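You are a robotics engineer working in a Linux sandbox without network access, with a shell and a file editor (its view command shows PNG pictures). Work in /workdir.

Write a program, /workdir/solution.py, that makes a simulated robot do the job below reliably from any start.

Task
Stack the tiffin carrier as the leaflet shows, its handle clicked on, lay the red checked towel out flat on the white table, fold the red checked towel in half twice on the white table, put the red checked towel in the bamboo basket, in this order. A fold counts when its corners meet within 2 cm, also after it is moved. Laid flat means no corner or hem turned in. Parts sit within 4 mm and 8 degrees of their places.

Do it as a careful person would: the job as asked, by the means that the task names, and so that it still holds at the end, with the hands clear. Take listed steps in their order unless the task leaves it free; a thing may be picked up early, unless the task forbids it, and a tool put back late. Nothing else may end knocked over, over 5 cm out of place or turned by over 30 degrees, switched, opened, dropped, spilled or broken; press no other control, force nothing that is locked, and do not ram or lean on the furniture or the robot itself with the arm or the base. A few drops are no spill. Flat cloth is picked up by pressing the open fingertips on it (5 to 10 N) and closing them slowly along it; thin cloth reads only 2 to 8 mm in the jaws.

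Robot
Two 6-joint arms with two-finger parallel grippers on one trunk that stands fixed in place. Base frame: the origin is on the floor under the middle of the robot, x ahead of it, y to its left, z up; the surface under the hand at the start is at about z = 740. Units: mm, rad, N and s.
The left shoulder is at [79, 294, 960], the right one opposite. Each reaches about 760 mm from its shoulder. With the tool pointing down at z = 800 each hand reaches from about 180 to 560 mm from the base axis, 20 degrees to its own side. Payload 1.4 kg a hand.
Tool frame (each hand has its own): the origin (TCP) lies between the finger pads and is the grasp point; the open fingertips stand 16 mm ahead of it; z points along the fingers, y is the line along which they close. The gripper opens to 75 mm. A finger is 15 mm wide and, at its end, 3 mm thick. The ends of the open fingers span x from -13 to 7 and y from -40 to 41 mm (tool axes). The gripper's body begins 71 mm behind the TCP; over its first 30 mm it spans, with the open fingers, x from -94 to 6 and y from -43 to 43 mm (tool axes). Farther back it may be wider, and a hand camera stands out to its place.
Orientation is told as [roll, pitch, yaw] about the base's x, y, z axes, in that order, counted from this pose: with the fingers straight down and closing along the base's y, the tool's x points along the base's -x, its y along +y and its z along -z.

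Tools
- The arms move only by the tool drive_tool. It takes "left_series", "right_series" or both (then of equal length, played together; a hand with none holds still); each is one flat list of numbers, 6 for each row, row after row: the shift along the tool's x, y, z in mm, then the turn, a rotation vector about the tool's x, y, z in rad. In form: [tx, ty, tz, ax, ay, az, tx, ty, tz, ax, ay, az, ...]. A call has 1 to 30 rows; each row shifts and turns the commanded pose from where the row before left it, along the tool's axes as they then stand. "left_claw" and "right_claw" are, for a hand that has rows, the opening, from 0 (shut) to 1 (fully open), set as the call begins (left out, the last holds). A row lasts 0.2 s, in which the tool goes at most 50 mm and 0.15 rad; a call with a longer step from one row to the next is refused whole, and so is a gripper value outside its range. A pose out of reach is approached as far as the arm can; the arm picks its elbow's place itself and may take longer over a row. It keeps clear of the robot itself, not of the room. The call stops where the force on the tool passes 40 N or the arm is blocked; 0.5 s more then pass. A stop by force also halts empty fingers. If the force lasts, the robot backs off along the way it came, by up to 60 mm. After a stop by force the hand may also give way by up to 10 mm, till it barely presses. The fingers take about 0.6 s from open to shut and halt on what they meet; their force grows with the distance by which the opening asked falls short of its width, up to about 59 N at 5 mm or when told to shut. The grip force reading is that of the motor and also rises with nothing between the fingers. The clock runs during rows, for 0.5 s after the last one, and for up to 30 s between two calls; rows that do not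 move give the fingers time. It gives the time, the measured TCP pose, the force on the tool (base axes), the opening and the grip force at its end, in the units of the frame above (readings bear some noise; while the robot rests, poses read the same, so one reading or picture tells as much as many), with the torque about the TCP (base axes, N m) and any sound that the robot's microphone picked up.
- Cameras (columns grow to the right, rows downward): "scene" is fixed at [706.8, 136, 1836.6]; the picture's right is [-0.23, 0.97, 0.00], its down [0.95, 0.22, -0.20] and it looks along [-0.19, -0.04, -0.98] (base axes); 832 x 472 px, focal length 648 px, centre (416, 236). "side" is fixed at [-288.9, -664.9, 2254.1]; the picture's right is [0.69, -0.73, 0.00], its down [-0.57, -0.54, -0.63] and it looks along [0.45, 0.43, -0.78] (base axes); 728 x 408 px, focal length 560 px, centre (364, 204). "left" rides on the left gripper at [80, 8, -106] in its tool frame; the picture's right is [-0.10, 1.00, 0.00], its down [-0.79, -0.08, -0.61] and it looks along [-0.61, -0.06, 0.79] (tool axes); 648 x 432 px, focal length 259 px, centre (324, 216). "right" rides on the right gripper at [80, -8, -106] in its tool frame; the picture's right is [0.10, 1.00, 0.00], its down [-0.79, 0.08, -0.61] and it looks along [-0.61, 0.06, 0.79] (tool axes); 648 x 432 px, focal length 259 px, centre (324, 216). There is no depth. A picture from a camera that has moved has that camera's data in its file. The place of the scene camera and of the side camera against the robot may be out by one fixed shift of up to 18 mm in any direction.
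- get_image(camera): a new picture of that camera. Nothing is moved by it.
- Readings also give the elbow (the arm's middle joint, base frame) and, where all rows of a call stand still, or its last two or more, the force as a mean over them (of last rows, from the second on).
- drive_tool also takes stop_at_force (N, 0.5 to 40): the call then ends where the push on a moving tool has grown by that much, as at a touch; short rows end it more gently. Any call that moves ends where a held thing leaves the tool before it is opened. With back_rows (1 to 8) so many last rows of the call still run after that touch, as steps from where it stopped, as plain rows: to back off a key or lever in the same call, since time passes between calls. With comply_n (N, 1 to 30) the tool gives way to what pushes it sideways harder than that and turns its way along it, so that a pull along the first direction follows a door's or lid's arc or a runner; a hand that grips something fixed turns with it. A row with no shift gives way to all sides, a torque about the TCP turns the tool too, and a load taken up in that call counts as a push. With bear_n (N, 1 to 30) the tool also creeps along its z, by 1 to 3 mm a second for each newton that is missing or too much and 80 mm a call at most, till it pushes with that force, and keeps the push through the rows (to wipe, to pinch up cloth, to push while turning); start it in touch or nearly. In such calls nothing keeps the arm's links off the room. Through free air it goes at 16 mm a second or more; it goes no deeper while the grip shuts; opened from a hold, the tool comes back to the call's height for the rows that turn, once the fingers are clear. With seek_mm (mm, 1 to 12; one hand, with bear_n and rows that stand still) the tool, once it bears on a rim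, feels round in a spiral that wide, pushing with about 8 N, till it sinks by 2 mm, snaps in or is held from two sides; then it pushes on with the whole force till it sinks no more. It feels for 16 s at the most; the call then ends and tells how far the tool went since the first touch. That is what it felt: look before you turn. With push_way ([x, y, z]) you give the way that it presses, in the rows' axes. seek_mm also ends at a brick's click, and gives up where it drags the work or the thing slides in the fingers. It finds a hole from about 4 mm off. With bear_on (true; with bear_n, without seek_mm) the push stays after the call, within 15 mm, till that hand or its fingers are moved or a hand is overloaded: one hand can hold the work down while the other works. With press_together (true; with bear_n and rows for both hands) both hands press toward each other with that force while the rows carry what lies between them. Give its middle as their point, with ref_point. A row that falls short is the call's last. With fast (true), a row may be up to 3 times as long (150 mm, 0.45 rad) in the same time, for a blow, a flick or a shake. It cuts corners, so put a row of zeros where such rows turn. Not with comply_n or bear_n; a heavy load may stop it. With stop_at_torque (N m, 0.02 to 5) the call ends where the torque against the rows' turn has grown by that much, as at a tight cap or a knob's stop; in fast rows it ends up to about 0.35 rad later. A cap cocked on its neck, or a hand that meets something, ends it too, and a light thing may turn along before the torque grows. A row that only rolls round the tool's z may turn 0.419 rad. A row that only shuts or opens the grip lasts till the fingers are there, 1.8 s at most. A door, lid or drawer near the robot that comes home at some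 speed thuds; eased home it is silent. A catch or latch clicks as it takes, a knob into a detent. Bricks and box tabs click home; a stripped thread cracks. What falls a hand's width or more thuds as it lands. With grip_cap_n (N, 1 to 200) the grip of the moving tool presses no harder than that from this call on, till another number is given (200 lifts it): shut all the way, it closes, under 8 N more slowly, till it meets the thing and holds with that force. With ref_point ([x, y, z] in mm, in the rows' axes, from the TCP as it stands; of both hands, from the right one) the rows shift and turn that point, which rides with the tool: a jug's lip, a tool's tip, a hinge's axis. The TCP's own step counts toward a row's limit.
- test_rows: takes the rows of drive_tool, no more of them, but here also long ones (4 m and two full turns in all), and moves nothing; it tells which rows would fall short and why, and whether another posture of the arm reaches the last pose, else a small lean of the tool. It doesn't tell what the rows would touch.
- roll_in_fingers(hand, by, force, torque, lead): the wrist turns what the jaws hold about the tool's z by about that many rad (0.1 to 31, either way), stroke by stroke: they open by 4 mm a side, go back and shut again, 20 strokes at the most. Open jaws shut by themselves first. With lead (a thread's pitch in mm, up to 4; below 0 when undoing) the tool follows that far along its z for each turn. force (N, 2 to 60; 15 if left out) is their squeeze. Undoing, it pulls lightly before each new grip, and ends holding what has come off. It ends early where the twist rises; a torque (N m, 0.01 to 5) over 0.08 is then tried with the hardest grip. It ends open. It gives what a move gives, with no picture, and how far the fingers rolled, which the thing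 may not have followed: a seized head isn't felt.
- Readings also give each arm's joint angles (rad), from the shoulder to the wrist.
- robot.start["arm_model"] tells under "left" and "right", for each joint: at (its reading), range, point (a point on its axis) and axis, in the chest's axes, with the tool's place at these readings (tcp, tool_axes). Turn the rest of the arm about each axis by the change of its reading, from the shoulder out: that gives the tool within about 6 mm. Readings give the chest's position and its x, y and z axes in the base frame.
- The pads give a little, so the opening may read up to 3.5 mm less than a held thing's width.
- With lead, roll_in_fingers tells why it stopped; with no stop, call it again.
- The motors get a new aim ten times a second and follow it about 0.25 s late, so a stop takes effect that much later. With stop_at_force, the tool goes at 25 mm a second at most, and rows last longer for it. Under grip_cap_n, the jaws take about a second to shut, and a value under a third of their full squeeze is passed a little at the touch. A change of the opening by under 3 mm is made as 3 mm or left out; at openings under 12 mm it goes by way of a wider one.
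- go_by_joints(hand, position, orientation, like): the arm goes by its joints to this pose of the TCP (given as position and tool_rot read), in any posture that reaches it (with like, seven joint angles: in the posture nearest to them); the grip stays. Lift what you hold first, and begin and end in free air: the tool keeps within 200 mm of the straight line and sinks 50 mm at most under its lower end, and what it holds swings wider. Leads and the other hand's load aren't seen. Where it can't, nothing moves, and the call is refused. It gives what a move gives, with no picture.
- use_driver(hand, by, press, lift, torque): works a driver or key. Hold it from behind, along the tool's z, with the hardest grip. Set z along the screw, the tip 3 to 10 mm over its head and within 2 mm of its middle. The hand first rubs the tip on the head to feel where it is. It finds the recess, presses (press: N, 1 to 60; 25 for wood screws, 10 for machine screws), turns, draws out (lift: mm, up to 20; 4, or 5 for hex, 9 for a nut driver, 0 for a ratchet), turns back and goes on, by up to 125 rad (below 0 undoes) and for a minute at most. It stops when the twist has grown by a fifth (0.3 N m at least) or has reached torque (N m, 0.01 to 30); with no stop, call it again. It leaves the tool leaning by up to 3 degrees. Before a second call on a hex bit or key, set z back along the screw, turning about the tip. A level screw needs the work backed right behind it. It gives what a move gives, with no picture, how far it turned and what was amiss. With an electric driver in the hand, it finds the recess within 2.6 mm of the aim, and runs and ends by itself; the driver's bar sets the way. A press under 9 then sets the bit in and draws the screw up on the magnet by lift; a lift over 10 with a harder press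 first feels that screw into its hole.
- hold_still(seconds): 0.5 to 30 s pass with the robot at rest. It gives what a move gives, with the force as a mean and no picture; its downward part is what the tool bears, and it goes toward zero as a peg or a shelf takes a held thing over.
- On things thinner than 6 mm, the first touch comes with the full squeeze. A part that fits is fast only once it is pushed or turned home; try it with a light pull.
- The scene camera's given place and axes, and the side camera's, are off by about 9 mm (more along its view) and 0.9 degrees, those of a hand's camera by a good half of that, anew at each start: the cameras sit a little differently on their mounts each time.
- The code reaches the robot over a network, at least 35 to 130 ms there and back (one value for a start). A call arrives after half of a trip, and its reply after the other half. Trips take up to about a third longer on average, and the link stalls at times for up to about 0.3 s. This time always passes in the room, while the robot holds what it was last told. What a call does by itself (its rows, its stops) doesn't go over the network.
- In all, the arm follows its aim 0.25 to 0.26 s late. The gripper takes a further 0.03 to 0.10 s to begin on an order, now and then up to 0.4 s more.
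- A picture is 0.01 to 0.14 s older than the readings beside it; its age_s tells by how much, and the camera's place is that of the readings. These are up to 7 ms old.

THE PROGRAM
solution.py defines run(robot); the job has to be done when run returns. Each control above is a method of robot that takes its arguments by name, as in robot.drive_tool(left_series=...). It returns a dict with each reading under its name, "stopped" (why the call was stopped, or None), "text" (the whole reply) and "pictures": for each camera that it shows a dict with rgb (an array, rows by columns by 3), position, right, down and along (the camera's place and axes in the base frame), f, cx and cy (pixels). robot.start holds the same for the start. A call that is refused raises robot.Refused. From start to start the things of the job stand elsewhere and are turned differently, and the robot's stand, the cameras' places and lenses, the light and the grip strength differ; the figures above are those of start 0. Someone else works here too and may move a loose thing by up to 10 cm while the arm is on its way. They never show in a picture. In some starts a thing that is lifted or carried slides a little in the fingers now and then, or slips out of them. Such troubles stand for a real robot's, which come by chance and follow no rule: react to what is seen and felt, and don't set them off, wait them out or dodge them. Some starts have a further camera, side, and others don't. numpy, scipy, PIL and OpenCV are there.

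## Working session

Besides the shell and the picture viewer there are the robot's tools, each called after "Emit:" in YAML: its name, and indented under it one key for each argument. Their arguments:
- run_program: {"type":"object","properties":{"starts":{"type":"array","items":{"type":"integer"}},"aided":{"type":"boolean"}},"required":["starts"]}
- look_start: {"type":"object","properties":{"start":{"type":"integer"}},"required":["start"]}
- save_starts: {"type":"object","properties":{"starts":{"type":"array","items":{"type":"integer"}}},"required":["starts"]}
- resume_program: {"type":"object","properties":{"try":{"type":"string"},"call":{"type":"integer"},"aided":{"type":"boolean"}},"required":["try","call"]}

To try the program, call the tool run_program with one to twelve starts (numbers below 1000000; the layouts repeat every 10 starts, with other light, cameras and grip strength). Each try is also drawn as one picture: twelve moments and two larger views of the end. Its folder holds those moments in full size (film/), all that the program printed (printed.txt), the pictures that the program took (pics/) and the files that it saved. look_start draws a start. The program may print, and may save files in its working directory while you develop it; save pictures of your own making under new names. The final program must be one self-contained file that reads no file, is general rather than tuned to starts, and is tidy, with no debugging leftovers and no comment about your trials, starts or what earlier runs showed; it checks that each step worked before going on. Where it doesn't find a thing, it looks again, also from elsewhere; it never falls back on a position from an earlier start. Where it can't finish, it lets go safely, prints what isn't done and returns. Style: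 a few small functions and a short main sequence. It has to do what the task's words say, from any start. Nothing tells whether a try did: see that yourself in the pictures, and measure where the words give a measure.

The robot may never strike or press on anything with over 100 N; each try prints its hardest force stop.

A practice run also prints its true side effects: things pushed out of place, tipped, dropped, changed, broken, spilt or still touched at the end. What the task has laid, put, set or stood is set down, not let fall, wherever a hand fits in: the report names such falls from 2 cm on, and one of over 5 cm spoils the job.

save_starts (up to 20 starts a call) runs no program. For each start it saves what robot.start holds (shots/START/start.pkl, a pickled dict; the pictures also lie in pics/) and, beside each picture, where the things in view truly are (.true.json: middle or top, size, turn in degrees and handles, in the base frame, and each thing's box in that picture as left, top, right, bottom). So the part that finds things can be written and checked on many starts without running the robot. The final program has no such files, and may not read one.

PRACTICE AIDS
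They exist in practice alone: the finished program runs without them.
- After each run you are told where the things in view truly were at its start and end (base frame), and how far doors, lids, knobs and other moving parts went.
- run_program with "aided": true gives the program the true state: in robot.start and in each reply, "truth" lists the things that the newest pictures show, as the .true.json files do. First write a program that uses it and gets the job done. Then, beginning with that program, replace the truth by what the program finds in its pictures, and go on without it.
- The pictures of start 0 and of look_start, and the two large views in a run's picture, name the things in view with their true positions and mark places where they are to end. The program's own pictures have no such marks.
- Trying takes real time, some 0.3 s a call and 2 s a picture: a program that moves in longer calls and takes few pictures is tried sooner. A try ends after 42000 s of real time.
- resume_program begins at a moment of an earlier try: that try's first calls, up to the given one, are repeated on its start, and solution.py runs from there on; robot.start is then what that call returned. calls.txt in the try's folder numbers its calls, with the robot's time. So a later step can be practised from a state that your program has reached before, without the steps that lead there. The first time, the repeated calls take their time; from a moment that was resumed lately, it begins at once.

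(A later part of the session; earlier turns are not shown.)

```bash
cd /workdir; ls runs runs/002_start0 runs/002_start0/pics | head -70; head -c 2500 runs/002_start0/printed.txt; tail -12 runs/002_start0/calls.txt | cut -c1-400; python3 -c "
import pickle
L=pickle.load(open('runs/002_start0/log.pkl','rb'))
for l in L[12:16]: print(l[3]['text']);print()
"
```

```text
runs:
002_start0

runs/002_start0:
calls.txt
film
film.png
log.pkl
pics
printed.txt
solution.py

runs/002_start0/pics:
000_left.json
000_left.png
000_right.json
000_right.png
000_scene.json
000_scene.png
000_side.json
000_side.png
002_left.json
002_left.png
006_left.json
006_left.png
009_left.json
009_left.png
011_left.json
011_left.png
013_left.json
013_left.png
015_left.json
015_left.png
018_left.json
018_left.png
020_left.json
020_left.png
022_left.json
022_left.png
024_left.json
024_left.png
027_right.json
027_right.png
029_right.json
029_right.png
031_right.json
031_right.png
034_right.json
034_right.png
036_right.json
036_right.png
038_right.json
038_right.png
041_right.json
041_right.png
043_right.json
043_right.png
045_right.json
045_right.png
046_scene.json
046_scene.png
/workdir/runs/002_start0 2
left t 1.0 cmd [ 335.  207. 1050.] err [ -0.7   0.6 -22.5] [-0.3 -0.3 -0. ] F [-0.2, -0.1, 0.2] open 75.0 None []
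clock: 1.0
left_position: [334.3, 207.6, 1027.5]
left_tool_rot: [-0.005, -0.005, 0.0]
left_contact_force: [-0.2, -0.1, 0.2]
left_ft_torque: [-0.01, -0.01, -0.01]
left_opening: 75.0
left_finger_force: 0.1
left_joint angles: [0.281, 0.241, 0.0, 1.363, 1.531, 1.567, 0.281]
left_elbow: [140.0, 277.1, 1216.0]
left hand out of reach, approached as far as the arm can: row 2 (row 2: joint 4 at its end (1 is at the shoulder); short by 23.0 mm and 0.0 rad)
right_position: [312.0, -117.2, 966.7]
right_tool_rot: [0.003, 0.004, 0.002]
right_contact_force: [-0.6, 0.2, -0.6]
right_ft_torque: [0.02, -0.01, 0.02]
right_opening: 75.0
right_finger_force: 0.1
right_joint angles: [0.552, 0.291, 0.0, 1.543, 1.309, 1.567, 0.55]
right_elbow: [142.0, -250.1, 1213.0]
left joints allow a turn about the tool's z of: [2.443, -1.745]
chest position: [-0.2, -0.1, 960.0]
chest axes: [[1.0, 0.0, 0.0], [0.0, 1.0, 0.0], [0.0, 0.0, 1.0]]
{'stopped': None, 'clock': 1.0, 'left_position': [334.3, 207.6, 1027.5], 'left_tool_rot': [-0.005, -0.005, 0.0], 'left_contact_force': [-0.2, -0.1, 0.2], 'left_ft_torque': [-0.01, -0.01, -0.01], 'left_opening': 75.0, 'left_finger_force': 0.1, 'left_joint angles': [0.281, 0.241, 0.0, 1.363, 1.531, 1.567, 0.281], 'left_elbow': [140.0, 277.1, 1216.0], 'left hand out of reach, approached as far as the arm can': 'row 2 (row 2: joint 4 at its end (1 is at the shoulder); short by 23.0 mm and 0.0 rad)', 'right_position': [312.0, -117.2, 966.7], 'right_tool_rot': [0.003, 0.004, 0.002], 'right_contact_force': [-0.6, 0.2, -0.6], 'right_ft_torque': [0.02, -0.01, 0.02], 'right_opening': 75.0, 'right_finger_force': 0.1, 'right_joint angles': [0.552, 0.291, 0.0, 1.543, 1.309, 1.567, 0.55], 'right_elbow': [142.0, -250.1, 1213.0], "left joints allow a turn about the tool's z of": [2.443, -1.745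], 'chest position': [-0.2, -0.1, 960.0], 'chest axes': [[1.0, 0.0, 0.0], [0.0, 1.0, 0.0], [0.0, 0.0, 1.0]], 'truth': [{'name': 'tiffin frame', 'centre': [387.0, 261.0, 831.0], 'size': [146.0, 108.0, 182.0], 'yaw': 100.0, 'tilt': 0, 'foot_top_z': [740.0, 922.0]}, {'name': 'rice tier', 'centre': [437.0, -59.0, 766.0], 'size': [146.0, 108.0, 52.0], 'yaw': -166.0, 'tilt': 0, 'foot_top_z': [740.0, 791.0]}, {'name': 'rendang tier', 'centre': [420.0, 98.0, 766.0], 'size': [146.0, 108.0, 52.0], 'yaw': 180.0, 'tilt': 0, 'foot_top_z': [740.0, 791.0]}, {'na30 23.6 s get_image
31 25.0 s drive_tool
32 25.1 s get_image
33 25.9 s drive_tool
34 26.1 s get_image
35 28.7 s drive_tool
36 28.8 s get_image
37 29.6 s drive_tool
38 29.8 s get_image
39 30.6 s drive_tool
40 30.7 s get_image
41 30.8 s get_image
clock: 23.5
left_position: [301.6, 401.8, 975.5]
left_tool_rot: [0.009, -0.007, 0.006]
left_contact_force: [1.0, -0.5, 0.1]
left_ft_torque: [0.02, 0.02, 0.01]
left_opening: 75.0
left_finger_force: 0.1
left_joint angles: [-0.339, 0.11, 0.0, 1.726, 1.297, 1.578, -0.333]
left_elbow: [106.0, 316.1, 1221.9]
right_position: [429.6, -34.1, 834.8]
right_tool_rot: [-0.005, -0.007, 1.565]
right_contact_force: [-0.2, -1.0, 0.1]
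right_ft_torque: [-0.04, 0.02, -0.04]
right_opening: 75.0
right_finger_force: 0.1
right_joint angles: [0.696, 0.93, 0.0, 1.051, 1.152, 1.569, -0.869]
right_elbow: [237.9, -151.0, 1117.9]
right joints allow a turn about the tool's z of: [2.967, -1.047]
chest position: [-0.2, -0.1, 960.0]
chest axes: [[1.0, 0.0, 0.0], [0.0, 1.0, 0.0], [0.0, 0.0, 1.0]]

clock: 25.0
left_position: [301.6, 401.8, 975.5]
left_tool_rot: [0.009, -0.007, 0.006]
left_contact_force: [1.3, -0.4, 0.1]
left_ft_torque: [0.0, -0.02, 0.0]
left_opening: 75.0
left_finger_force: 0.1
left_joint angles: [-0.339, 0.11, 0.0, 1.726, 1.297, 1.578, -0.333]
left_elbow: [106.0, 316.1, 1221.9]
right_position: [468.1, -8.3, 833.2]
right_tool_rot: [-0.033, -0.06, 1.177]
right_contact_force: [-0.9, -0.2, 0.0]
right_ft_torque: [0.0, -0.01, 0.04]
right_opening: 75.0
right_finger_force: 0.0
right_joint angles: [0.663, 1.314, 0.0, 0.302, 1.456, 1.571, -0.511]
right_elbow: [276.8, -130.0, 1027.0]
right hand out of reach, approached as far as the arm can: row 4 (row 4: joint 4 at its end (1 is at the shoulder); short by 10.0 mm and 0.087 rad)
right joints allow a turn about the tool's z of: [0.0, -1.571]
chest position: [-0.2, -0.1, 960.0]
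chest axes: [[1.0, 0.0, 0.0], [0.0, 1.0, 0.0], [0.0, 0.0, 1.0]]

clock: 25.9
left_position: [301.6, 401.8, 975.5]
left_tool_rot: [0.009, -0.007, 0.006]
left_contact_force: [1.2, 0.5, 0.3]
left_ft_torque: [0.06, 0.04, 0.06]
left_opening: 75.0
left_finger_force: 0.1
left_joint angles: [-0.339, 0.11, 0.0, 1.726, 1.297, 1.578, -0.333]
left_elbow: [106.0, 316.1, 1221.9]
right_position: [470.6, -6.0, 798.3]
right_tool_rot: [-0.031, -0.056, 1.176]
right_contact_force: [1.0, 1.5, 1.1]
right_ft_torque: [-0.02, 0.0, 0.01]
right_opening: 75.0
right_finger_force: 0.0
right_joint angles: [0.665, 1.319, 0.0, 0.433, 1.325, 1.571, -0.511]
right_elbow: [277.1, -130.0, 1026.0]
right joints allow a turn about the tool's z of: [0.0, -1.571]
chest position: [-0.2, -0.1, 960.0]
chest axes: [[1.0, 0.0, 0.0], [0.0, 1.0, 0.0], [0.0, 0.0, 1.0]]

clock: 28.7
left_position: [301.6, 401.7, 975.5]
left_tool_rot: [0.009, -0.007, 0.004]
left_contact_force: [0.2, 0.8, 1.5]
left_ft_torque: [0.05, -0.01, 0.02]
left_opening: 75.0
left_finger_force: 0.0
left_joint angles: [-0.339, 0.11, 0.0, 1.726, 1.297, 1.578, -0.333]
left_elbow: [106.0, 316.1, 1221.9]
right_position: [485.5, -41.2, 807.0]
right_tool_rot: [0.124, -0.115, 2.349]
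right_contact_force: [5.7, 2.9, -0.5]
right_ft_torque: [-0.02, 0.05, -0.02]
right_opening: 75.0
right_finger_force: 0.0
right_joint angles: [0.602, 1.265, 0.0, 0.506, 1.513, 1.48, -1.761]
right_elbow: [283.9, -146.0, 1039.0]
right joints allow a turn about the tool's z of: [0.0, -0.175]
chest position: [-0.2, -0.1, 960.0]
chest axes: [[1.0, 0.0, 0.0], [0.0, 1.0, 0.0], [0.0, 0.0, 1.0]]
```

```bash
cd /workdir; cat > dev/mont.py <<'EOF'
import sys, cv2, numpy as np, glob, os
def mont(files, out, cols=2, scale=1.0, rot=False, crop=None):
    ims=[]
    for f in files:
        im=cv2.imread(f) if isinstance(f,str) else f
        if crop: im=im[crop[1]:crop[3],crop[0]:crop[2]]
        if rot: im=im[::-1,::-1]
        im=cv2.resize(im,None,fx=scale,fy=scale,interpolation=cv2.INTER_CUBIC if scale>1 else cv2.INTER_AREA)
        if isinstance(f,str): cv2.putText(im,os.path.basename(f)[:-4],(4,16),0,0.55,(0,255,255),1)
        ims.append(im)
    h=max(i.shape[0] for i in ims); w=max(i.shape[1] for i in ims)
    rows=-(-len(ims)//cols)
    M=np.zeros((rows*h,cols*w,3),np.uint8)
    for k,i in enumerate(ims): M[k//cols*h:k//cols*h+i.shape[0],k%cols*w:k%cols*w+i.shape[1]]=i
    cv2.imwrite(out,M)
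if __name__=='__main__':
    import argparse
    a=argparse.ArgumentParser(); a.add_argument('f',nargs='+'); a.add_argument('-c',type=int,default=2); a.add_argument('-s',type=float,default=1); a.add_argument('-r',action='store_true'); a.add_argument('-o',default='my/a.png'); a.add_argument('-k',type=int,nargs=4)
    a=a.parse_args(); mont(a.f,a.o,a.c,a.s,a.r,a.k)
EOF
P=runs/002_start0/pics; python3 dev/mont.py $P/006_left.png $P/009_left.png $P/011_left.png $P/013_left.png -r -o my/a.png;  python3 dev/mont.py $P/018_left.png $P/020_left.png $P/022_left.png $P/029_right.png $P/031_right.png $P/034_right.png -o my/b.png -s 1.25
```

```text
(no output)
```

View /workdir/my/a.png

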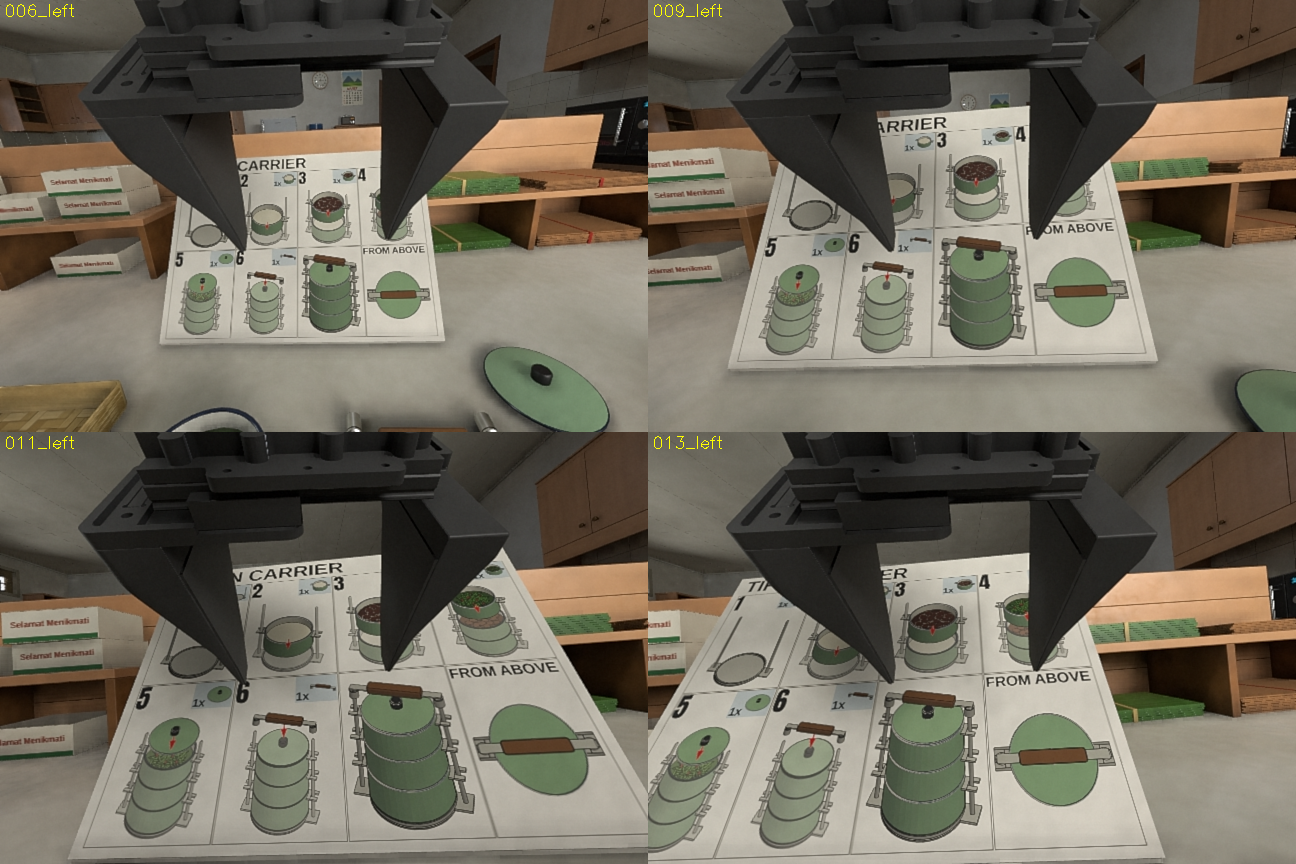

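View /workdir/my/b.png

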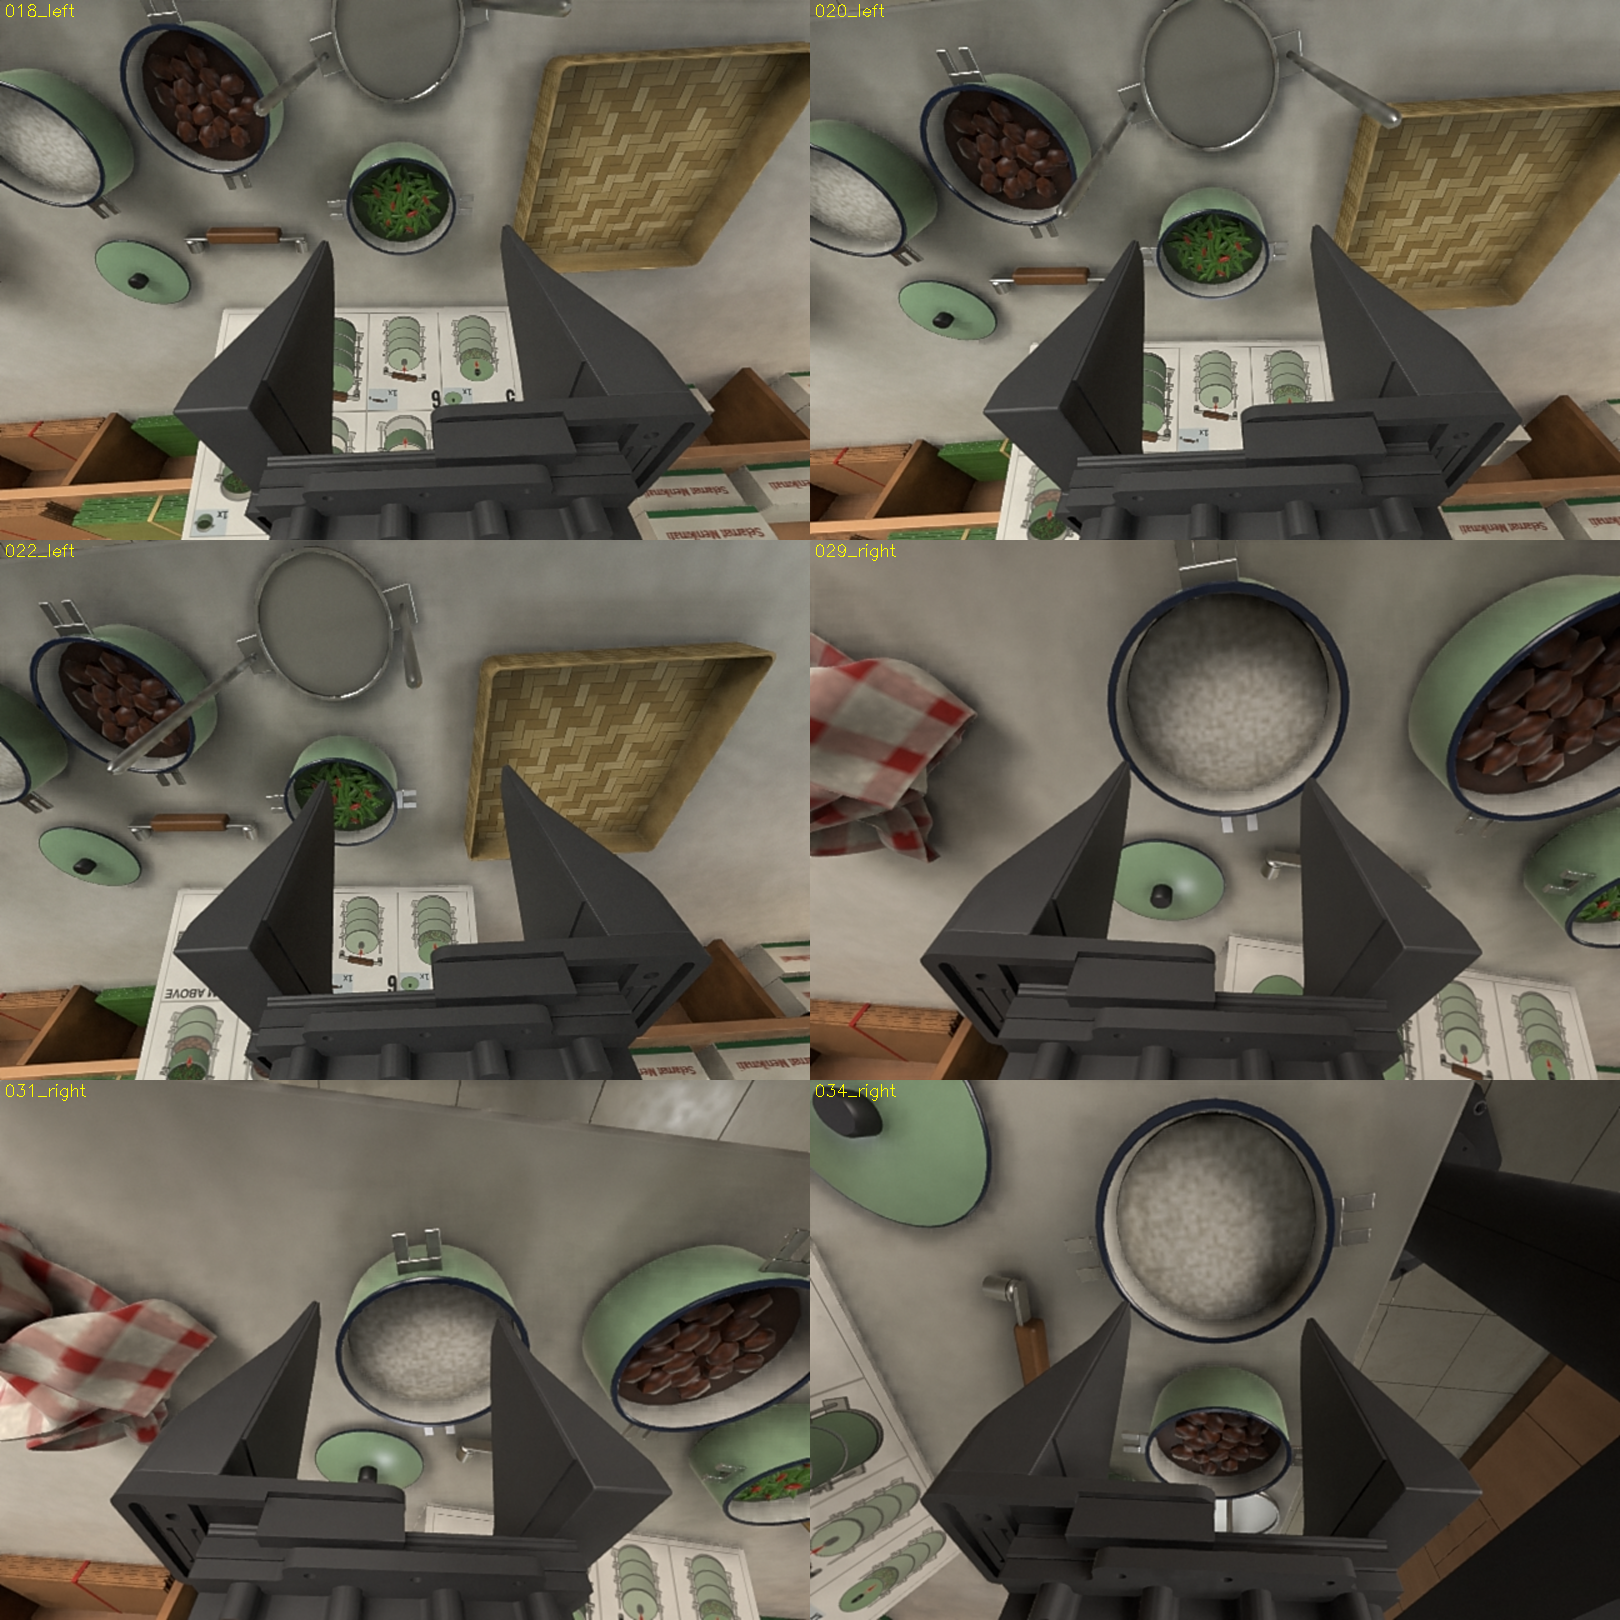

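```bash
cd /workdir
python3 - <<'EOF'
import pickle, numpy as np
from scipy.spatial.transform import Rotation as Rot
np.set_printoptions(precision=3,suppress=True,linewidth=150)
d=pickle.load(open('shots/0/start.pkl','rb'))
L=pickle.load(open('runs/002_start0/log.pkl','rb'))
def fk(m,q):
    R=np.eye(3); t=np.zeros(3)
    pts=[];ax=[]
    for j in range(7):
        if j==2: continue
        a=np.array(m['axis'][j]); a/=np.linalg.norm(a); p=np.array(m['point'][j])
        pts.append(R@p+t); ax.append(R@a)
        Rj=Rot.from_rotvec(a*(q[j]-m['at'][j])).as_matrix()
        t=R@(p-Rj@p)+t; R=R@Rj
    return R@np.array(m['tcp'])+t+[0,0,960], R@np.array(m['tool_axes']).T, np.array(pts), np.array(ax)
for l in L[::3]:
    for h in ('left','right'):
        p,R,_,_=fk(d['arm_model'][h],l[3][h+'_joint angles'])
        Q=Rot.from_euler('xyz',l[3][h+'_tool_rot']).as_matrix()@np.diag([-1,1,-1])
        print(h,(p-l[3][h+'_position']),Rot.from_matrix(R@Q.T).as_rotvec(),end=' | ')
    print()
for s in (0,5):
  d=pickle.load(open(f'shots/{s}/start.pkl','rb'))
  for h in ('left','right'):
    p,R,P,A=fk(d['arm_model'][h],[0,0,0,np.pi/2,np.pi/2,np.pi/2,0])
    print(p,R.ravel()); print(np.c_[P,A])
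EOF
```

```text
left [ 0.018 -0.066  0.267] [-0.001 -0.001  0.   ] | right [-0.333 -0.074  0.268] [-0.    -0.001  0.   ] | 
left [-0.008 -0.095 -0.086] [ 0. -0. -0.] | right [-0.333 -0.074  0.268] [-0.    -0.001  0.   ] | 
left [0.544 0.477 0.179] [-0.    -0.002  0.   ] | right [-0.333 -0.074  0.268] [-0.    -0.001  0.   ] | 
left [ 0.066 -0.35   0.059] [ 0.001 -0.001  0.001] | right [ 0.146 -0.456  0.02 ] [-0.001 -0.    -0.002] | 
left [-0.034 -0.15   0.059] [0.001 0.001 0.   ] | right [ 0.072 -0.442 -0.217] [ 0.    -0.001  0.   ] | 
left [-0.034 -0.05   0.059] [0.001 0.001 0.002] | right [ 0.333 -0.145  0.351] [ 0.001 -0.     0.   ] | 
left [-0.034 -0.15   0.059] [0.001 0.001 0.   ] | right [-0.129  0.488  0.014] [-0.001 -0.002  0.   ] | 
[ 281.01   299.969 1043.724] [-1. -0. -0. -0.  1.  0.  0.  0. -1.]
[[ 60.    300.    -40.9     0.      0.     -1.   ]
 [ 80.    299.93    0.      0.      1.      0.   ]
 [ 80.009 299.946 263.963   0.      1.     -0.   ]
 [325.06  299.97  324.01    0.      1.      0.   ]
 [364.5   299.965 249.93    1.     -0.     -0.   ]
 [324.972 300.007 214.708   0.     -0.      1.   ]]
[ 281.037 -299.999 1043.734] [-1. -0.  0.  0.  1.  0. -0.  0. -1.]
[[  60.    -300.     -40.9      0.       0.       1.   ]
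 [  79.981 -299.961    0.       0.       1.       0.   ]
 [  79.991 -300.002  263.99     0.       1.      -0.   ]
 [ 324.991 -299.997  323.985    0.       1.      -0.   ]
 [ 364.519 -300.05   250.047   -1.       0.      -0.   ]
 [ 324.991 -300.028  214.685    0.       0.      -1.   ]]
[ 280.926  300.008 1043.745] [-1. -0. -0. -0.  1.  0.  0.  0. -1.]
[[ 60.    300.    -40.9     0.      0.     -1.   ]
 [ 80.047 299.992   0.     -0.      1.      0.   ]
 [ 79.981 299.994 263.973  -0.      1.     -0.   ]
 [325.017 300.005 324.033  -0.      1.      0.   ]
 [364.505 299.989 250.007   1.      0.     -0.   ]
 [324.926 300.015 214.727   0.     -0.      1.   ]]
[ 281.081 -300.018 1043.717] [-1. -0.  0. -0.  1.  0. -0. -0. -1.]
[[  60.    -300.     -40.9      0.       0.       1.   ]
 [  80.017 -299.949    0.      -0.       1.       0.   ]
 [  79.963 -299.954  263.963   -0.       1.       0.   ]
 [ 325.031 -299.935  323.991   -0.       1.       0.   ]
 [ 364.49  -299.992  249.972   -1.      -0.      -0.   ]
 [ 325.023 -300.01   214.686    0.       0.      -1.   ]]
```

```bash
cd /workdir; cat > dev/base1.py <<'EOF'
import numpy as np, cv2, pickle, time, os
from scipy.spatial.transform import Rotation as Rot
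np.set_printoptions(precision=1, suppress=True, linewidth=160)
DOWN = np.diag([-1.0, 1.0, -1.0])
UP = np.array([0.0, 0.0, 1.0])
WRIST = np.array([-44.0, 0.0, -166.3])
LOW = np.array([-2.58, -1.53, 0.035, -1.535, -1.535, -2.059])
HIGH = np.array([2.58, 2.059, 3.054, 1.535, 1.535, 2.059])
def rot(axis, a): return Rot.from_euler(axis, a).as_matrix()
def rpy(r, p, y): return rot('xyz', [r, p, y]) @ DOWN
def base_of(h): return np.array([60.0, 300.0 if h == 'left' else -300.0, 960.0])
def ik(h, p, R):
    w = p + R @ WRIST - base_of(h)
    az = np.arctan2(w[1], w[0])
    pitch, side, spin = Rot.from_matrix(rot('z', -az) @ R @ DOWN).as_euler('YXZ')
    r, z = np.hypot(w[0], w[1]) + 74 * np.sin(pitch) - 20, w[2] + 74 * np.cos(pitch)
    a, b, d = 264.0, 252.24, np.hypot(r, z)
    if d > a + b - 2 or d < 20: return None
    q2 = np.arctan2(r, z) - np.arccos((a * a + d * d - b * b) / (2 * a * d))
    q3 = np.arccos((d * d - a * a - b * b) / (2 * a * b)) + 0.2402
    return np.array([az, q2, q3, np.pi + pitch - q2 - q3, side, spin])
def margin(h, p, R):
    q = ik(h, np.array(p, float), R)
    return -1 if q is None else min((q - LOW).min(), (HIGH - q).min())
def lean(h, p, tilt=0.0, spin=0.0, side=0.0):
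    d = np.array(p) - base_of(h)
    return rot('ZYX', [np.arctan2(d[1], d[0]), -tilt, side]) @ rot('z', spin) @ DOWN
def easy(h, p, spin=0.0, t0=0.0):
    for t in np.arange(t0, 1.2, 0.05):
        R = lean(h, p, t, spin)
        if margin(h, p, R) > 0.08 and ik(h, np.array(p, float), R)[2] > 0.7: return R
class Bot:
    def __init__(s, robot):
        s.r = robot; s.last = robot.start; s.log = []; s.verbose = True
    def pose(s, h):
        return np.array(s.last[h + '_position'], float), rpy(*s.last[h + '_tool_rot'])
    def path(s, h, p0, R0, p, R, step, n=None):
        qa, qb = ik(h, p0, R0), ik(h, p, R)
        yaw = 0.0 if qa is None or qb is None else (qb - qa)[[0, 5]].sum()
        if abs(yaw) < 1: yaw = 0.0
        rv = Rot.from_matrix(R0.T @ rot('z', -yaw) @ R).as_rotvec()
        n = n or int(max(1, np.ceil(np.linalg.norm(p - p0) / step), np.ceil((abs(yaw) + np.linalg.norm(rv)) / 0.14)))
        return [(p0 + (p - p0) * t, rot('z', yaw * t) @ R0 @ Rot.from_rotvec(rv * t).as_matrix()) for t in np.arange(1, n + 1) / n]
    def play(s, paths, claws={}, still=0, **kw):
        rows = {}
        for h, P in paths.items():
            P = [s.pose(h)] + P
            rows[h] = [list(a[1].T @ (b[0] - a[0])) + list(Rot.from_matrix(a[1].T @ b[1]).as_rotvec()) for a, b in zip(P, P[1:])] + [[0.0] * 6] * still
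        n = len(rows[h])
        for i in range(0, n, 30):
            a = {h + '_series': [float(v) for r in rr[i:i + 30] for v in r] for h, rr in rows.items()}
            a.update({h + '_claw': c for h, c in claws.items() if c is not None})
            s.last = s.r.drive_tool(**a, **kw)
            for k in s.last:
                if 'reach' in k or 'sound' in k: print('  !!', k, s.last[k])
            if s.last['stopped']: break
        for h, P in paths.items():
            q, Q = s.pose(h)
            p, R = P[-1] if P else (q, Q)
            if s.verbose: print(h, 't', s.last['clock'], 'cmd', p, 'err', q - p, np.degrees(Rot.from_matrix(Q @ R.T).as_rotvec()), 'F', s.last[h + '_contact_force'], 'op', s.last[h + '_opening'], s.last['stopped'] or '')
        return s.last
    def move(s, h, p, R=None, claw=None, step=40, still=0, **kw):
        p = np.array(p, float); p0, R0 = s.pose(h); R = R0 if R is None else R
        P = s.path(h, p0, R0, p, R, step)
        m = min(margin(h, *x) for x in P)
        if m < 0: print('UNREACHABLE', h, p, m, margin(h, p, R)); return None
        return s.play({h: P}, {h: claw}, still, **kw)
    def both(s, L, R, step=40, claws={}, still=0, **kw):
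        T = {'left': L, 'right': R}
        T = {h: (np.array(t[0], float), t[1]) for h, t in T.items()}
        n = max(len(s.path(h, *s.pose(h), *T[h], step)) for h in T)
        return s.play({h: s.path(h, *s.pose(h), *T[h], step, n) for h in T}, claws, still, **kw)
    def grip(s, h, claw, n=3, **kw):
        return s.play({h: []}, {h: claw}, n, **kw)
    def shot(s, cam, tag=''):
        r = s.r.get_image(camera=cam)
        s.log.append((tag, cam, r, {k: v for k, v in s.last.items() if k != 'pictures'}))
        s.truth = {t['name']: t for t in r.get('truth', [])}
        return r['pictures'][cam]
    def save(s):
        pickle.dump(s.log, open('log.pkl', 'wb'))
EOF
cat > dev/e2.py <<'EOF'
def run(robot):
    t0=time.time()
    b = Bot(robot); T = {t['name']: t for t in robot.start['truth']}
    for h in ('left','right'): print(ik(h,*b.pose(h)).round(3).tolist(), robot.start[h+'_joint angles'])
    rng = np.random.default_rng(1)
    b.move('right', [290,-420,960], lean('right',[290,-420,960]))
    b.move('left', [330,250,1000], lean('left',[330,250,1000],0.2))
    H = np.array(T['tiffin handle']['centre'])
    b.move('left', [450,100,1000], lean('left',[450,100,1000],0.4))
    for d,t,sp,sd in [((20,0,75),0.45,0,0),((30,50,50),0.4,0,0),((0,30,50),0.3,1.5,0),((0,-20,55),0.45,-1.2,0),((40,40,50),0.35,-1.2,0)]:
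        p=H+d
        if b.move('left', p, easy('left',p,sp,0.1)): b.shot('left','handle')
    b.move('left', [450,100,900], lean('left',[450,100,900],0.3))
    F = np.array(T['tiffin frame']['centre'])
    k=0
    while k<16:
        p=np.array([rng.uniform(330,520),rng.uniform(-60,F[1]-200),rng.uniform(850,960)])
        R=lean('left',p,rng.uniform(-0.2,0.4),rng.uniform(-1.6,1.6),rng.uniform(-.3,.3))
        if margin('left',p,R)>0.1 and b.move('left',p,R): b.shot('left','cal'); k+=1
    p=b.pose('left')[0]; p[2]=990; b.move('left',p,easy('left',p))
    k=0
    while k<12:
        p=np.array([rng.uniform(280,480),rng.uniform(100,330),rng.uniform(980,1020)])
        R=lean('left',p,rng.uniform(-0.2,0.4),rng.uniform(-1.6,0.3),rng.uniform(-.3,.3))
        if margin('left',p,R)>0.1 and b.move('left',p,R): b.shot('left','cal'); k+=1
    b.move('left',[240,490,1000],easy('left',[240,490,1000]))
    k=0
    while k<12:
        p=np.array([rng.uniform(330,520),rng.uniform(-200,30),rng.uniform(870,960)])
        R=lean('right',p,rng.uniform(-0.2,0.4),rng.uniform(-.6,1.2),rng.uniform(-.3,.3))
        if margin('right',p,R)>0.1 and b.move('right',p,R): b.shot('right','cal'); k+=1
    b.save(); print('real',time.time()-t0)
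EOF
cat dev/base1.py dev/e2.py > solution.py
```

```text
(no output)
```

Emit:
run_program:
  starts: [0,4,5]
  aided: true

```text
start 0: the program ran to its end; ended at 114 s after 90 calls; force stops 0; side effects: none; picture: runs/003_start0/film.png
truly, at the start (base frame, mm): tiffin frame middle [387.0, 261.0, 831.0], turned 100.0 degrees; rice tier middle [437.0, -59.0, 766.0], turned -166.0 degrees; rendang tier middle [420.0, 98.0, 766.0], turned 180.0 degrees; green bean tier middle [529.0, 249.0, 766.0], turned -93.0 degrees; tiffin lid middle [610.0, -94.0, 753.0], turned -92.0 degrees; tiffin handle middle [571.0, 60.0, 749.0], turned -96.0 degrees; red checked towel middle [499.0, -306.0, 760.0], its own corners [[603.0, -285.0, 746.0], [523.0, -346.0, 741.0], [386.0, -354.0, 741.0], [516.0, -252.0, 784.0]], 20% lying open; white table top [737.0, 240.0, 740.0], turned -90.0 degrees; towel basket top [535.0, 496.0, 744.0], turned -93.0 degrees; bamboo basket middle [535.0, 496.0, 757.0], turned -93.0 degrees
truly, at the end (base frame, mm): tiffin frame middle [387.0, 261.0, 831.0], turned 100.0 degrees; rice tier middle [437.0, -59.0, 766.0], turned -166.0 degrees; rendang tier middle [420.0, 98.0, 766.0], turned 180.0 degrees; green bean tier middle [529.0, 249.0, 766.0], turned -93.0 degrees; tiffin lid middle [610.0, -94.0, 753.0], turned -92.0 degrees; tiffin handle middle [571.0, 60.0, 749.0], turned -96.0 degrees; red checked towel middle [499.0, -306.0, 760.0], its own corners [[603.0, -285.0, 746.0], [523.0, -346.0, 741.0], [386.0, -354.0, 741.0], [516.0, -252.0, 784.0]], 20% lying open; white table top [737.0, 240.0, 740.0], turned -90.0 degrees; towel basket top [535.0, 496.0, 744.0], turned -93.0 degrees; leaflet middle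 [805.0, 174.0, 873.0], turned -96.0 degrees; bamboo basket middle [535.0, 496.0, 757.0], turned -93.0 degrees
3.  1007. ] err [-0.8  0.7 -0.8] [-0.1  0.4  0.6] F [-1.0, 1.1, -1.0] op 75.0 
left t 64.5 cmd [310.9 217.4 985.8] err [ 3.1 -1.9  0.5] [ 0.1 -0.  -0.5] F [2.0, -1.0, 1.1] op 75.0 
left t 66.0 cmd [289.2 140.2 987.7] err [-2.1  0.9 -0.5] [-0.4  0.1 -0.5] F [-1.6, 2.1, -1.0] op 75.0 
left t 70.0 cmd [ 470.8  283.2 1006.9] err [-0.5  0.8  3.2] [ 0.5 -0.5  0.1] F [0.3, -0.1, 0.0] op 75.0 
left t 73.9 cmd [303.6 182.9 983.7] err [ 1.6 -1.6  0.6] [-0.3  0.5  0.7] F [0.8, -0.4, 1.3] op 75.0 
left t 75.5 cmd [ 337.7  122.5 1009.6] err [-1.5  0.6  0.6] [ 0.1 -0.5 -0.5] F [-2.0, 1.5, -1.9] op 75.0 
left t 77.2 cmd [365.9 257.6 986.3] err [ 1.5 -1.  -2.3] [-0.2  0.3  0.2] F [-1.8, -0.1, -1.7] op 75.0 
left t 78.6 cmd [323.3 195.4 998.5] err [-0.7  0.6  1.3] [-0.1  0.  -0.1] F [2.7, -0.3, 2.2] op 75.0 
left t 80.6 cmd [445.2 114.2 983.7] err [-1.   2.4 -0.8] [-0.1 -0.2  0.2] F [-1.1, 0.1, -0.7] op 75.0 
left t 82.4 cmd [306.4 188.9 993.6] err [ 2.7 -3.4  1.1] [ 0.4 -0.3  0.1] F [-0.9, -0.4, 0.0] op 75.0 
left t 84.9 cmd [406.4 241.8 981.3] err [-2.  -0.3 -0.6] [-0.3  0.3 -0.7] F [3.0, -1.3, 1.5] op 75.0 
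left t 87.9 cmd [ 240.  490. 1000.] err [-2.8  0.7  0.4] [0.5 0.2 0.5] F [0.1, -0.5, 0.0] op 75.0 
right t 90.9 cmd [452.7  17.8 901.4] err [-1.3 -0.7  2.1] [ 0.8 -0.2  0. ] F [-6.0, -5.2, -1.7] op 75.0 
right t 92.7 cmd [382.7 -73.4 920.2] err [ 1.9  2.5 -3.3] [-0.8 -0.2  0.3] F [-2.1, -2.3, -0.9] op 75.0 
right t 94.0 cmd [ 447.9 -142.5  905.9] err [-1.9 -2.  -0.3] [-0.2  0.5 -0.6] F [2.5, 1.9, 0.0] op 75.0 
right t 96.1 cmd [ 342.4 -188.   889. ] err [ 1.9 -1.4  2. ] [ 0.7 -0.4  0.1] F [-3.4, -2.2, -1.1] op 75.0 
right t 100.1 cmd [ 471.7 -170.8  942.6] err [-1.4  2.8 -3.2] [-0.1  0.6  0.5] F [2.9, 0.9, 0.4] op 75.0 
right t 102.0 cmd [ 367.4 -144.   914.5] err [ 1.5 -0.8  0.2] [ 0.1 -0.3 -0.6] F [2.8, 1.1, -0.2] op 75.0 
right t 103.5 cmd [370.5 -20.9 895. ] err [-3.1 -2.   0.3] [-0.3  0.2  0.2] F [-1.9, -2.5, -0.3] op 75.0 
right t 104.9 cmd [363.1 -88.4 903.9] err [1.8 2.1 1.2] [ 0.5 -0.3  0.6] F [1.4, 1.2, -0.2] op 75.0 
right t 106.7 cmd [ 488.3 -188.1  944.5] err [-1.7 -0.7  0.1] [-0.8 -0.3 -0.5] F [-4.0, -1.3, -2.2] op 75.0 
right t 108.5 cmd [360.5 -98.4 909.5] err [ 2.1 -1.7  0.4] [0.1 0.1 0.2] F [4.3, 1.9, 0.9] op 75.0 
right t 110.2 cmd [ 368.7 -118.7  918.9] err [-1.3  1.2  0.8] [ 0.  -0.1  0.1] F [-4.6, -1.9, -1.8] op 75.0 
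right t 113.9 cmd [461.3  -8.4 902.2] err [ 1.8 -2.   1.3] [ 0.1  0.2 -0.5] F [-5.9, -1.6, -0.8] op 75.0 
real 102.2886073589325

start 4: the program ran to its end; ended at 118 s after 96 calls; force stops 0; side effects: none; picture: runs/003_start4/film.png
truly, at the start (base frame, mm): tiffin frame middle [370.0, 300.0, 831.0], turned -90.0 degrees; rice tier middle [385.0, -10.0, 766.0], turned 180.0 degrees; rendang tier middle [397.0, 132.0, 766.0], turned 3.0 degrees; green bean tier middle [536.0, 322.0, 766.0], turned 177.0 degrees; tiffin lid middle [546.0, -29.0, 753.0], turned 178.0 degrees; tiffin handle middle [515.0, 167.0, 749.0], turned -86.0 degrees; red checked towel middle [442.0, -256.0, 762.0], its own corners [[532.0, -211.0, 754.0], [478.0, -286.0, 741.0], [331.0, -328.0, 741.0], [457.0, -193.0, 746.0]], 20% lying open; white table top [687.0, 290.0, 740.0], turned -90.0 degrees; towel basket top [441.0, 542.0, 744.0], turned -107.0 degrees; bamboo basket middle [441.0, 542.0, 757.0], turned -107.0 degrees
truly, at the end (base frame, mm): tiffin frame middle [370.0, 300.0, 831.0], turned -90.0 degrees; rice tier middle [385.0, -10.0, 766.0], turned 180.0 degrees; rendang tier middle [397.0, 132.0, 766.0], turned 3.0 degrees; green bean tier middle [536.0, 322.0, 766.0], turned 177.0 degrees; tiffin lid middle [546.0, -29.0, 753.0], turned 178.0 degrees; tiffin handle middle [515.0, 167.0, 749.0], turned -86.0 degrees; red checked towel middle [442.0, -256.0, 762.0], its own corners [[532.0, -211.0, 754.0], [478.0, -286.0, 741.0], [331.0, -328.0, 741.0], [457.0, -193.0, 746.0]], 20% lying open; white table top [687.0, 290.0, 740.0], turned -90.0 degrees; towel basket top [441.0, 542.0, 744.0], turned -107.0 degrees; bamboo basket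 middle [441.0, 542.0, 757.0], turned -107.0 degrees
.   321.5 1001.6] err [-0.8  1.7  1.1] [0.5 0.2 0.2] F [2.3, -0.2, 2.3] op 74.9 
left t 70.3 cmd [ 286.8  143.  1007. ] err [-1.8  2.5 -0.7] [-0.3  0.2  0.1] F [-0.2, 1.2, 0.0] op 74.9 
left t 71.9 cmd [310.9 217.4 985.8] err [ 1.2 -1.1 -1.6] [ 0.1 -0.2 -0.3] F [1.5, -1.8, 0.6] op 74.9 
left t 73.5 cmd [289.2 140.2 987.7] err [-1.2 -1.1  0.6] [-0.2  0.2 -0.3] F [1.5, -1.9, 1.1] op 74.9 
left t 77.3 cmd [ 470.8  283.2 1006.9] err [ 0.1 -0.3  2.2] [ 0.6 -0.2 -0. ] F [2.2, 0.4, 1.4] op 74.9 
left t 81.2 cmd [303.6 182.9 983.7] err [ 1.8  0.2 -0.9] [-0.2  0.4  0.7] F [1.9, -0.2, 0.6] op 74.9 
left t 82.6 cmd [ 337.7  122.5 1009.6] err [-2.8 -0.7  1.7] [ 0.  -0.6 -0.9] F [-0.6, 0.6, -0.8] op 74.9 
left t 84.3 cmd [365.9 257.6 986.3] err [ 1.3 -1.1 -2.5] [-0.2  0.4  0.2] F [3.4, -0.7, 1.1] op 74.9 
left t 85.5 cmd [323.3 195.4 998.5] err [0.3 0.9 2.1] [0.  0.1 0.1] F [2.6, -0.1, 1.8] op 74.9 
left t 87.3 cmd [445.2 114.2 983.7] err [-1.2  3.5  1.1] [-0.2 -0.4  0.1] F [-1.0, -0.2, 0.3] op 74.9 
left t 88.9 cmd [306.4 188.9 993.6] err [ 3.2 -5.4  1. ] [0.4 0.1 0.2] F [0.8, -1.5, -0.2] op 74.9 
left t 93.1 cmd [ 240.  490. 1000.] err [-2.7  2.8 -2.7] [ 0.   0.  -0.8] F [0.0, 0.2, -1.1] op 74.9 
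right t 96.9 cmd [450.  -58.2 872.9] err [ 4.2 -5.2  2. ] [ 0.3 -0.2 -1.1] F [-4.5, -2.4, -1.3] op 74.9 
right t 99.3 cmd [452.7  17.8 901.4] err [ 0.1  4.  -0.3] [ 0.5 -0.1  0.6] F [-4.1, -4.1, -2.5] op 74.9 
right t 101.0 cmd [382.7 -73.4 920.2] err [-0.1  2.2 -2.7] [-0.7  0.4 -0.2] F [-1.6, -1.8, -0.4] op 74.9 
right t 102.4 cmd [ 447.9 -142.5  905.9] err [-1.3 -0.3  1.2] [-0.2 -0.  -0. ] F [4.2, 2.7, 0.4] op 74.9 
right t 104.5 cmd [ 342.4 -188.   889. ] err [ 1.2 -1.1 -0.3] [ 0.6 -0.4 -0.1] F [-2.4, -1.9, -0.5] op 74.9 
right t 108.3 cmd [ 471.7 -170.8  942.6] err [-0.8  0.  -1.7] [-0.4  0.7  0.7] F [-3.2, -0.6, -1.0] op 74.9 
right t 110.1 cmd [ 367.4 -144.   914.5] err [2.1 2.  0.7] [ 0.4 -0.1 -1.1] F [3.4, 2.1, 0.9] op 74.9 
right t 111.5 cmd [370.5 -20.9 895. ] err [-3.  -3.1  1.5] [-0.   0.1  0.4] F [-3.2, -3.8, -1.1] op 74.9 
right t 112.7 cmd [363.1 -88.4 903.9] err [-0.1  2.9 -0.3] [ 0.  -0.4  0.8] F [-3.2, -2.5, -0.7] op 74.9 
right t 114.3 cmd [ 488.3 -188.1  944.5] err [-2.7 -2.6  0.1] [-0.3 -0.2 -0.7] F [-4.3, -1.1, -1.4] op 74.9 
right t 116.0 cmd [360.5 -98.4 909.5] err [ 3.3 -2.7 -0.4] [-0.4  0.4 -0.2] F [-2.5, 0.0, 0.2] op 74.9 
right t 117.8 cmd [ 368.7 -118.7  918.9] err [1.  4.2 2.2] [ 0.5 -0.9  0.8] F [3.4, 1.8, 0.9] op 74.9 
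real 106.32787299156189

start 5: the program ran to its end; ended at 117 s after 94 calls; force stops 0; side effects: none; picture: runs/003_start5/film.png
truly, at the start (base frame, mm): tiffin frame middle [416.0, 352.0, 831.0], turned -90.0 degrees; rice tier middle [466.0, 29.0, 766.0], turned 1.0 degrees; rendang tier middle [439.0, 195.0, 766.0], turned 175.0 degrees; green bean tier middle [569.0, 353.0, 766.0], turned -97.0 degrees; tiffin lid middle [642.0, 22.0, 753.0], turned 119.0 degrees; tiffin handle middle [580.0, 185.0, 749.0], turned -99.0 degrees; red checked towel middle [466.0, -245.0, 760.0], its own corners [[522.0, -164.0, 751.0], [500.0, -269.0, 741.0], [382.0, -347.0, 741.0], [472.0, -179.0, 741.0]], 20% lying open; white table top [737.0, 340.0, 740.0], turned -90.0 degrees; towel basket top [479.0, 593.0, 744.0], turned -92.0 degrees; bamboo basket middle [479.0, 593.0, 757.0], turned -92.0 degrees
truly, at the end (base frame, mm): tiffin frame middle [416.0, 352.0, 831.0], turned -90.0 degrees; rice tier middle [466.0, 29.0, 766.0], turned 1.0 degrees; rendang tier middle [439.0, 195.0, 766.0], turned 175.0 degrees; green bean tier middle [569.0, 353.0, 766.0], turned -97.0 degrees; tiffin lid middle [642.0, 22.0, 753.0], turned 119.0 degrees; tiffin handle middle [580.0, 185.0, 749.0], turned -99.0 degrees; red checked towel middle [466.0, -245.0, 760.0], its own corners [[522.0, -164.0, 751.0], [500.0, -269.0, 741.0], [382.0, -347.0, 741.0], [472.0, -179.0, 741.0]], 20% lying open; white table top [737.0, 340.0, 740.0], turned -90.0 degrees; towel basket top [479.0, 593.0, 744.0], turned -92.0 degrees; bamboo basket middle [479.0, 593.0, 757.0], turned -92.0 degrees
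] err [-0.8  3.   1.1] [-0.1 -0.2  0.1] F [4.2, 1.5, 0.8] op 74.9 
left t 67.2 cmd [429.6 201.8 988.4] err [ 0.3 -2.7 -1.5] [0.2 0.3 0.2] F [0.5, -1.2, 1.3] op 74.9 
left t 69.3 cmd [352.5 275.  981.1] err [ 0.2 -0.8 -0.5] [-0.5 -0.3 -0.4] F [-2.3, -1.0, -1.0] op 74.9 
left t 70.8 cmd [ 305.5  151.2 1002.5] err [1.9 0.4 2. ] [-0.4  0.1  0.3] F [-1.7, 2.1, -1.3] op 74.9 
left t 72.5 cmd [ 295.   321.5 1001.6] err [-0.7  1.2  3.3] [ 0.6  0.3 -0.2] F [1.8, -1.6, 2.3] op 74.9 
left t 75.8 cmd [ 286.8  143.  1007. ] err [-0.3  0.2 -2.4] [-0.  -0.2  0.4] F [-1.0, 2.2, -2.8] op 74.9 
left t 77.6 cmd [310.9 217.4 985.8] err [ 2.2 -2.3 -0.6] [-0.  -0.2 -0.1] F [-2.7, -0.2, -2.7] op 74.9 
left t 79.2 cmd [289.2 140.2 987.7] err [-1.4  1.9  1.5] [-0.4  0.  -0.2] F [-1.0, 4.3, -2.2] op 74.9 
left t 83.1 cmd [ 470.8  283.2 1006.9] err [-1.9 -1.4  0.2] [ 0.5  0.2 -0.2] F [-4.8, -1.6, -1.9] op 74.9 
left t 86.8 cmd [303.6 182.9 983.7] err [ 2.1  0.6 -1.3] [-0.1  0.1  1. ] F [2.5, -1.7, 2.3] op 74.9 
left t 88.3 cmd [ 337.7  122.5 1009.6] err [-0.4 -0.9 -0.2] [ 0.  -0.7 -1. ] F [2.0, -1.1, 1.2] op 74.9 
left t 92.2 cmd [ 240.  490. 1000.] err [-2.1 -3.9  1.6] [ 0.2  0.  -0.4] F [-0.6, 0.0, -0.1] op 74.9 
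right t 95.0 cmd [411.6 -42.4 884.1] err [ 3.1 -1.6  1.9] [ 0.3 -0.3 -0.3] F [-2.6, -2.6, -0.8] op 74.9 
right t 96.7 cmd [ 371.1 -104.6  911.7] err [ 1.2 -1.2 -3.2] [-0.7  0.6 -0.3] F [0.5, 1.2, -1.4] op 74.9 
right t 98.3 cmd [ 487.  -185.8  878.4] err [0.3 4.  5.4] [ 0.3 -0.8  0.1] F [-4.6, -1.0, -0.7] op 74.9 
right t 99.8 cmd [ 355.1 -111.1  900.5] err [-0.5 -2.3 -3.2] [-0.1  0.6  0.1] F [3.1, 1.7, -0.2] op 74.9 
right t 101.7 cmd [450.  -58.2 872.9] err [-0.1  2.4  3.1] [ 0.4 -0.4  0.1] F [-3.5, -1.7, -0.6] op 74.9 
right t 104.4 cmd [452.7  17.8 901.4] err [ 0.2 -1.6  0.1] [-0.1 -0.2  0.6] F [-2.0, -2.1, -0.7] op 74.9 
right t 106.2 cmd [382.7 -73.4 920.2] err [-2.5  2.7 -2.3] [-0.4  0.5 -0.3] F [-2.9, -3.0, -0.6] op 74.9 
right t 107.5 cmd [ 447.9 -142.5  905.9] err [ 0.9 -2.8  0.7] [ 0.   0.1 -0.1] F [2.7, 1.3, 0.8] op 74.9 
right t 109.6 cmd [ 342.4 -188.   889. ] err [2.4 1.3 1.4] [ 0.8 -0.3 -0.5] F [1.1, 1.0, -0.1] op 74.9 
right t 113.5 cmd [ 471.7 -170.8  942.6] err [-2.6  4.  -4.2] [-0.8  0.7  1. ] F [-2.0, -0.1, -0.5] op 74.9 
right t 115.2 cmd [ 367.4 -144.   914.5] err [ 2.6 -1.7  1.7] [ 0.2 -0.2 -0.7] F [3.5, 1.9, 0.0] op 74.9 
right t 116.7 cmd [370.5 -20.9 895. ] err [-0.9 -1.1  0.7] [-0.2 -0.2  0. ] F [2.7, 3.1, 0.4] op 74.9 
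real 104.12017774581909
```

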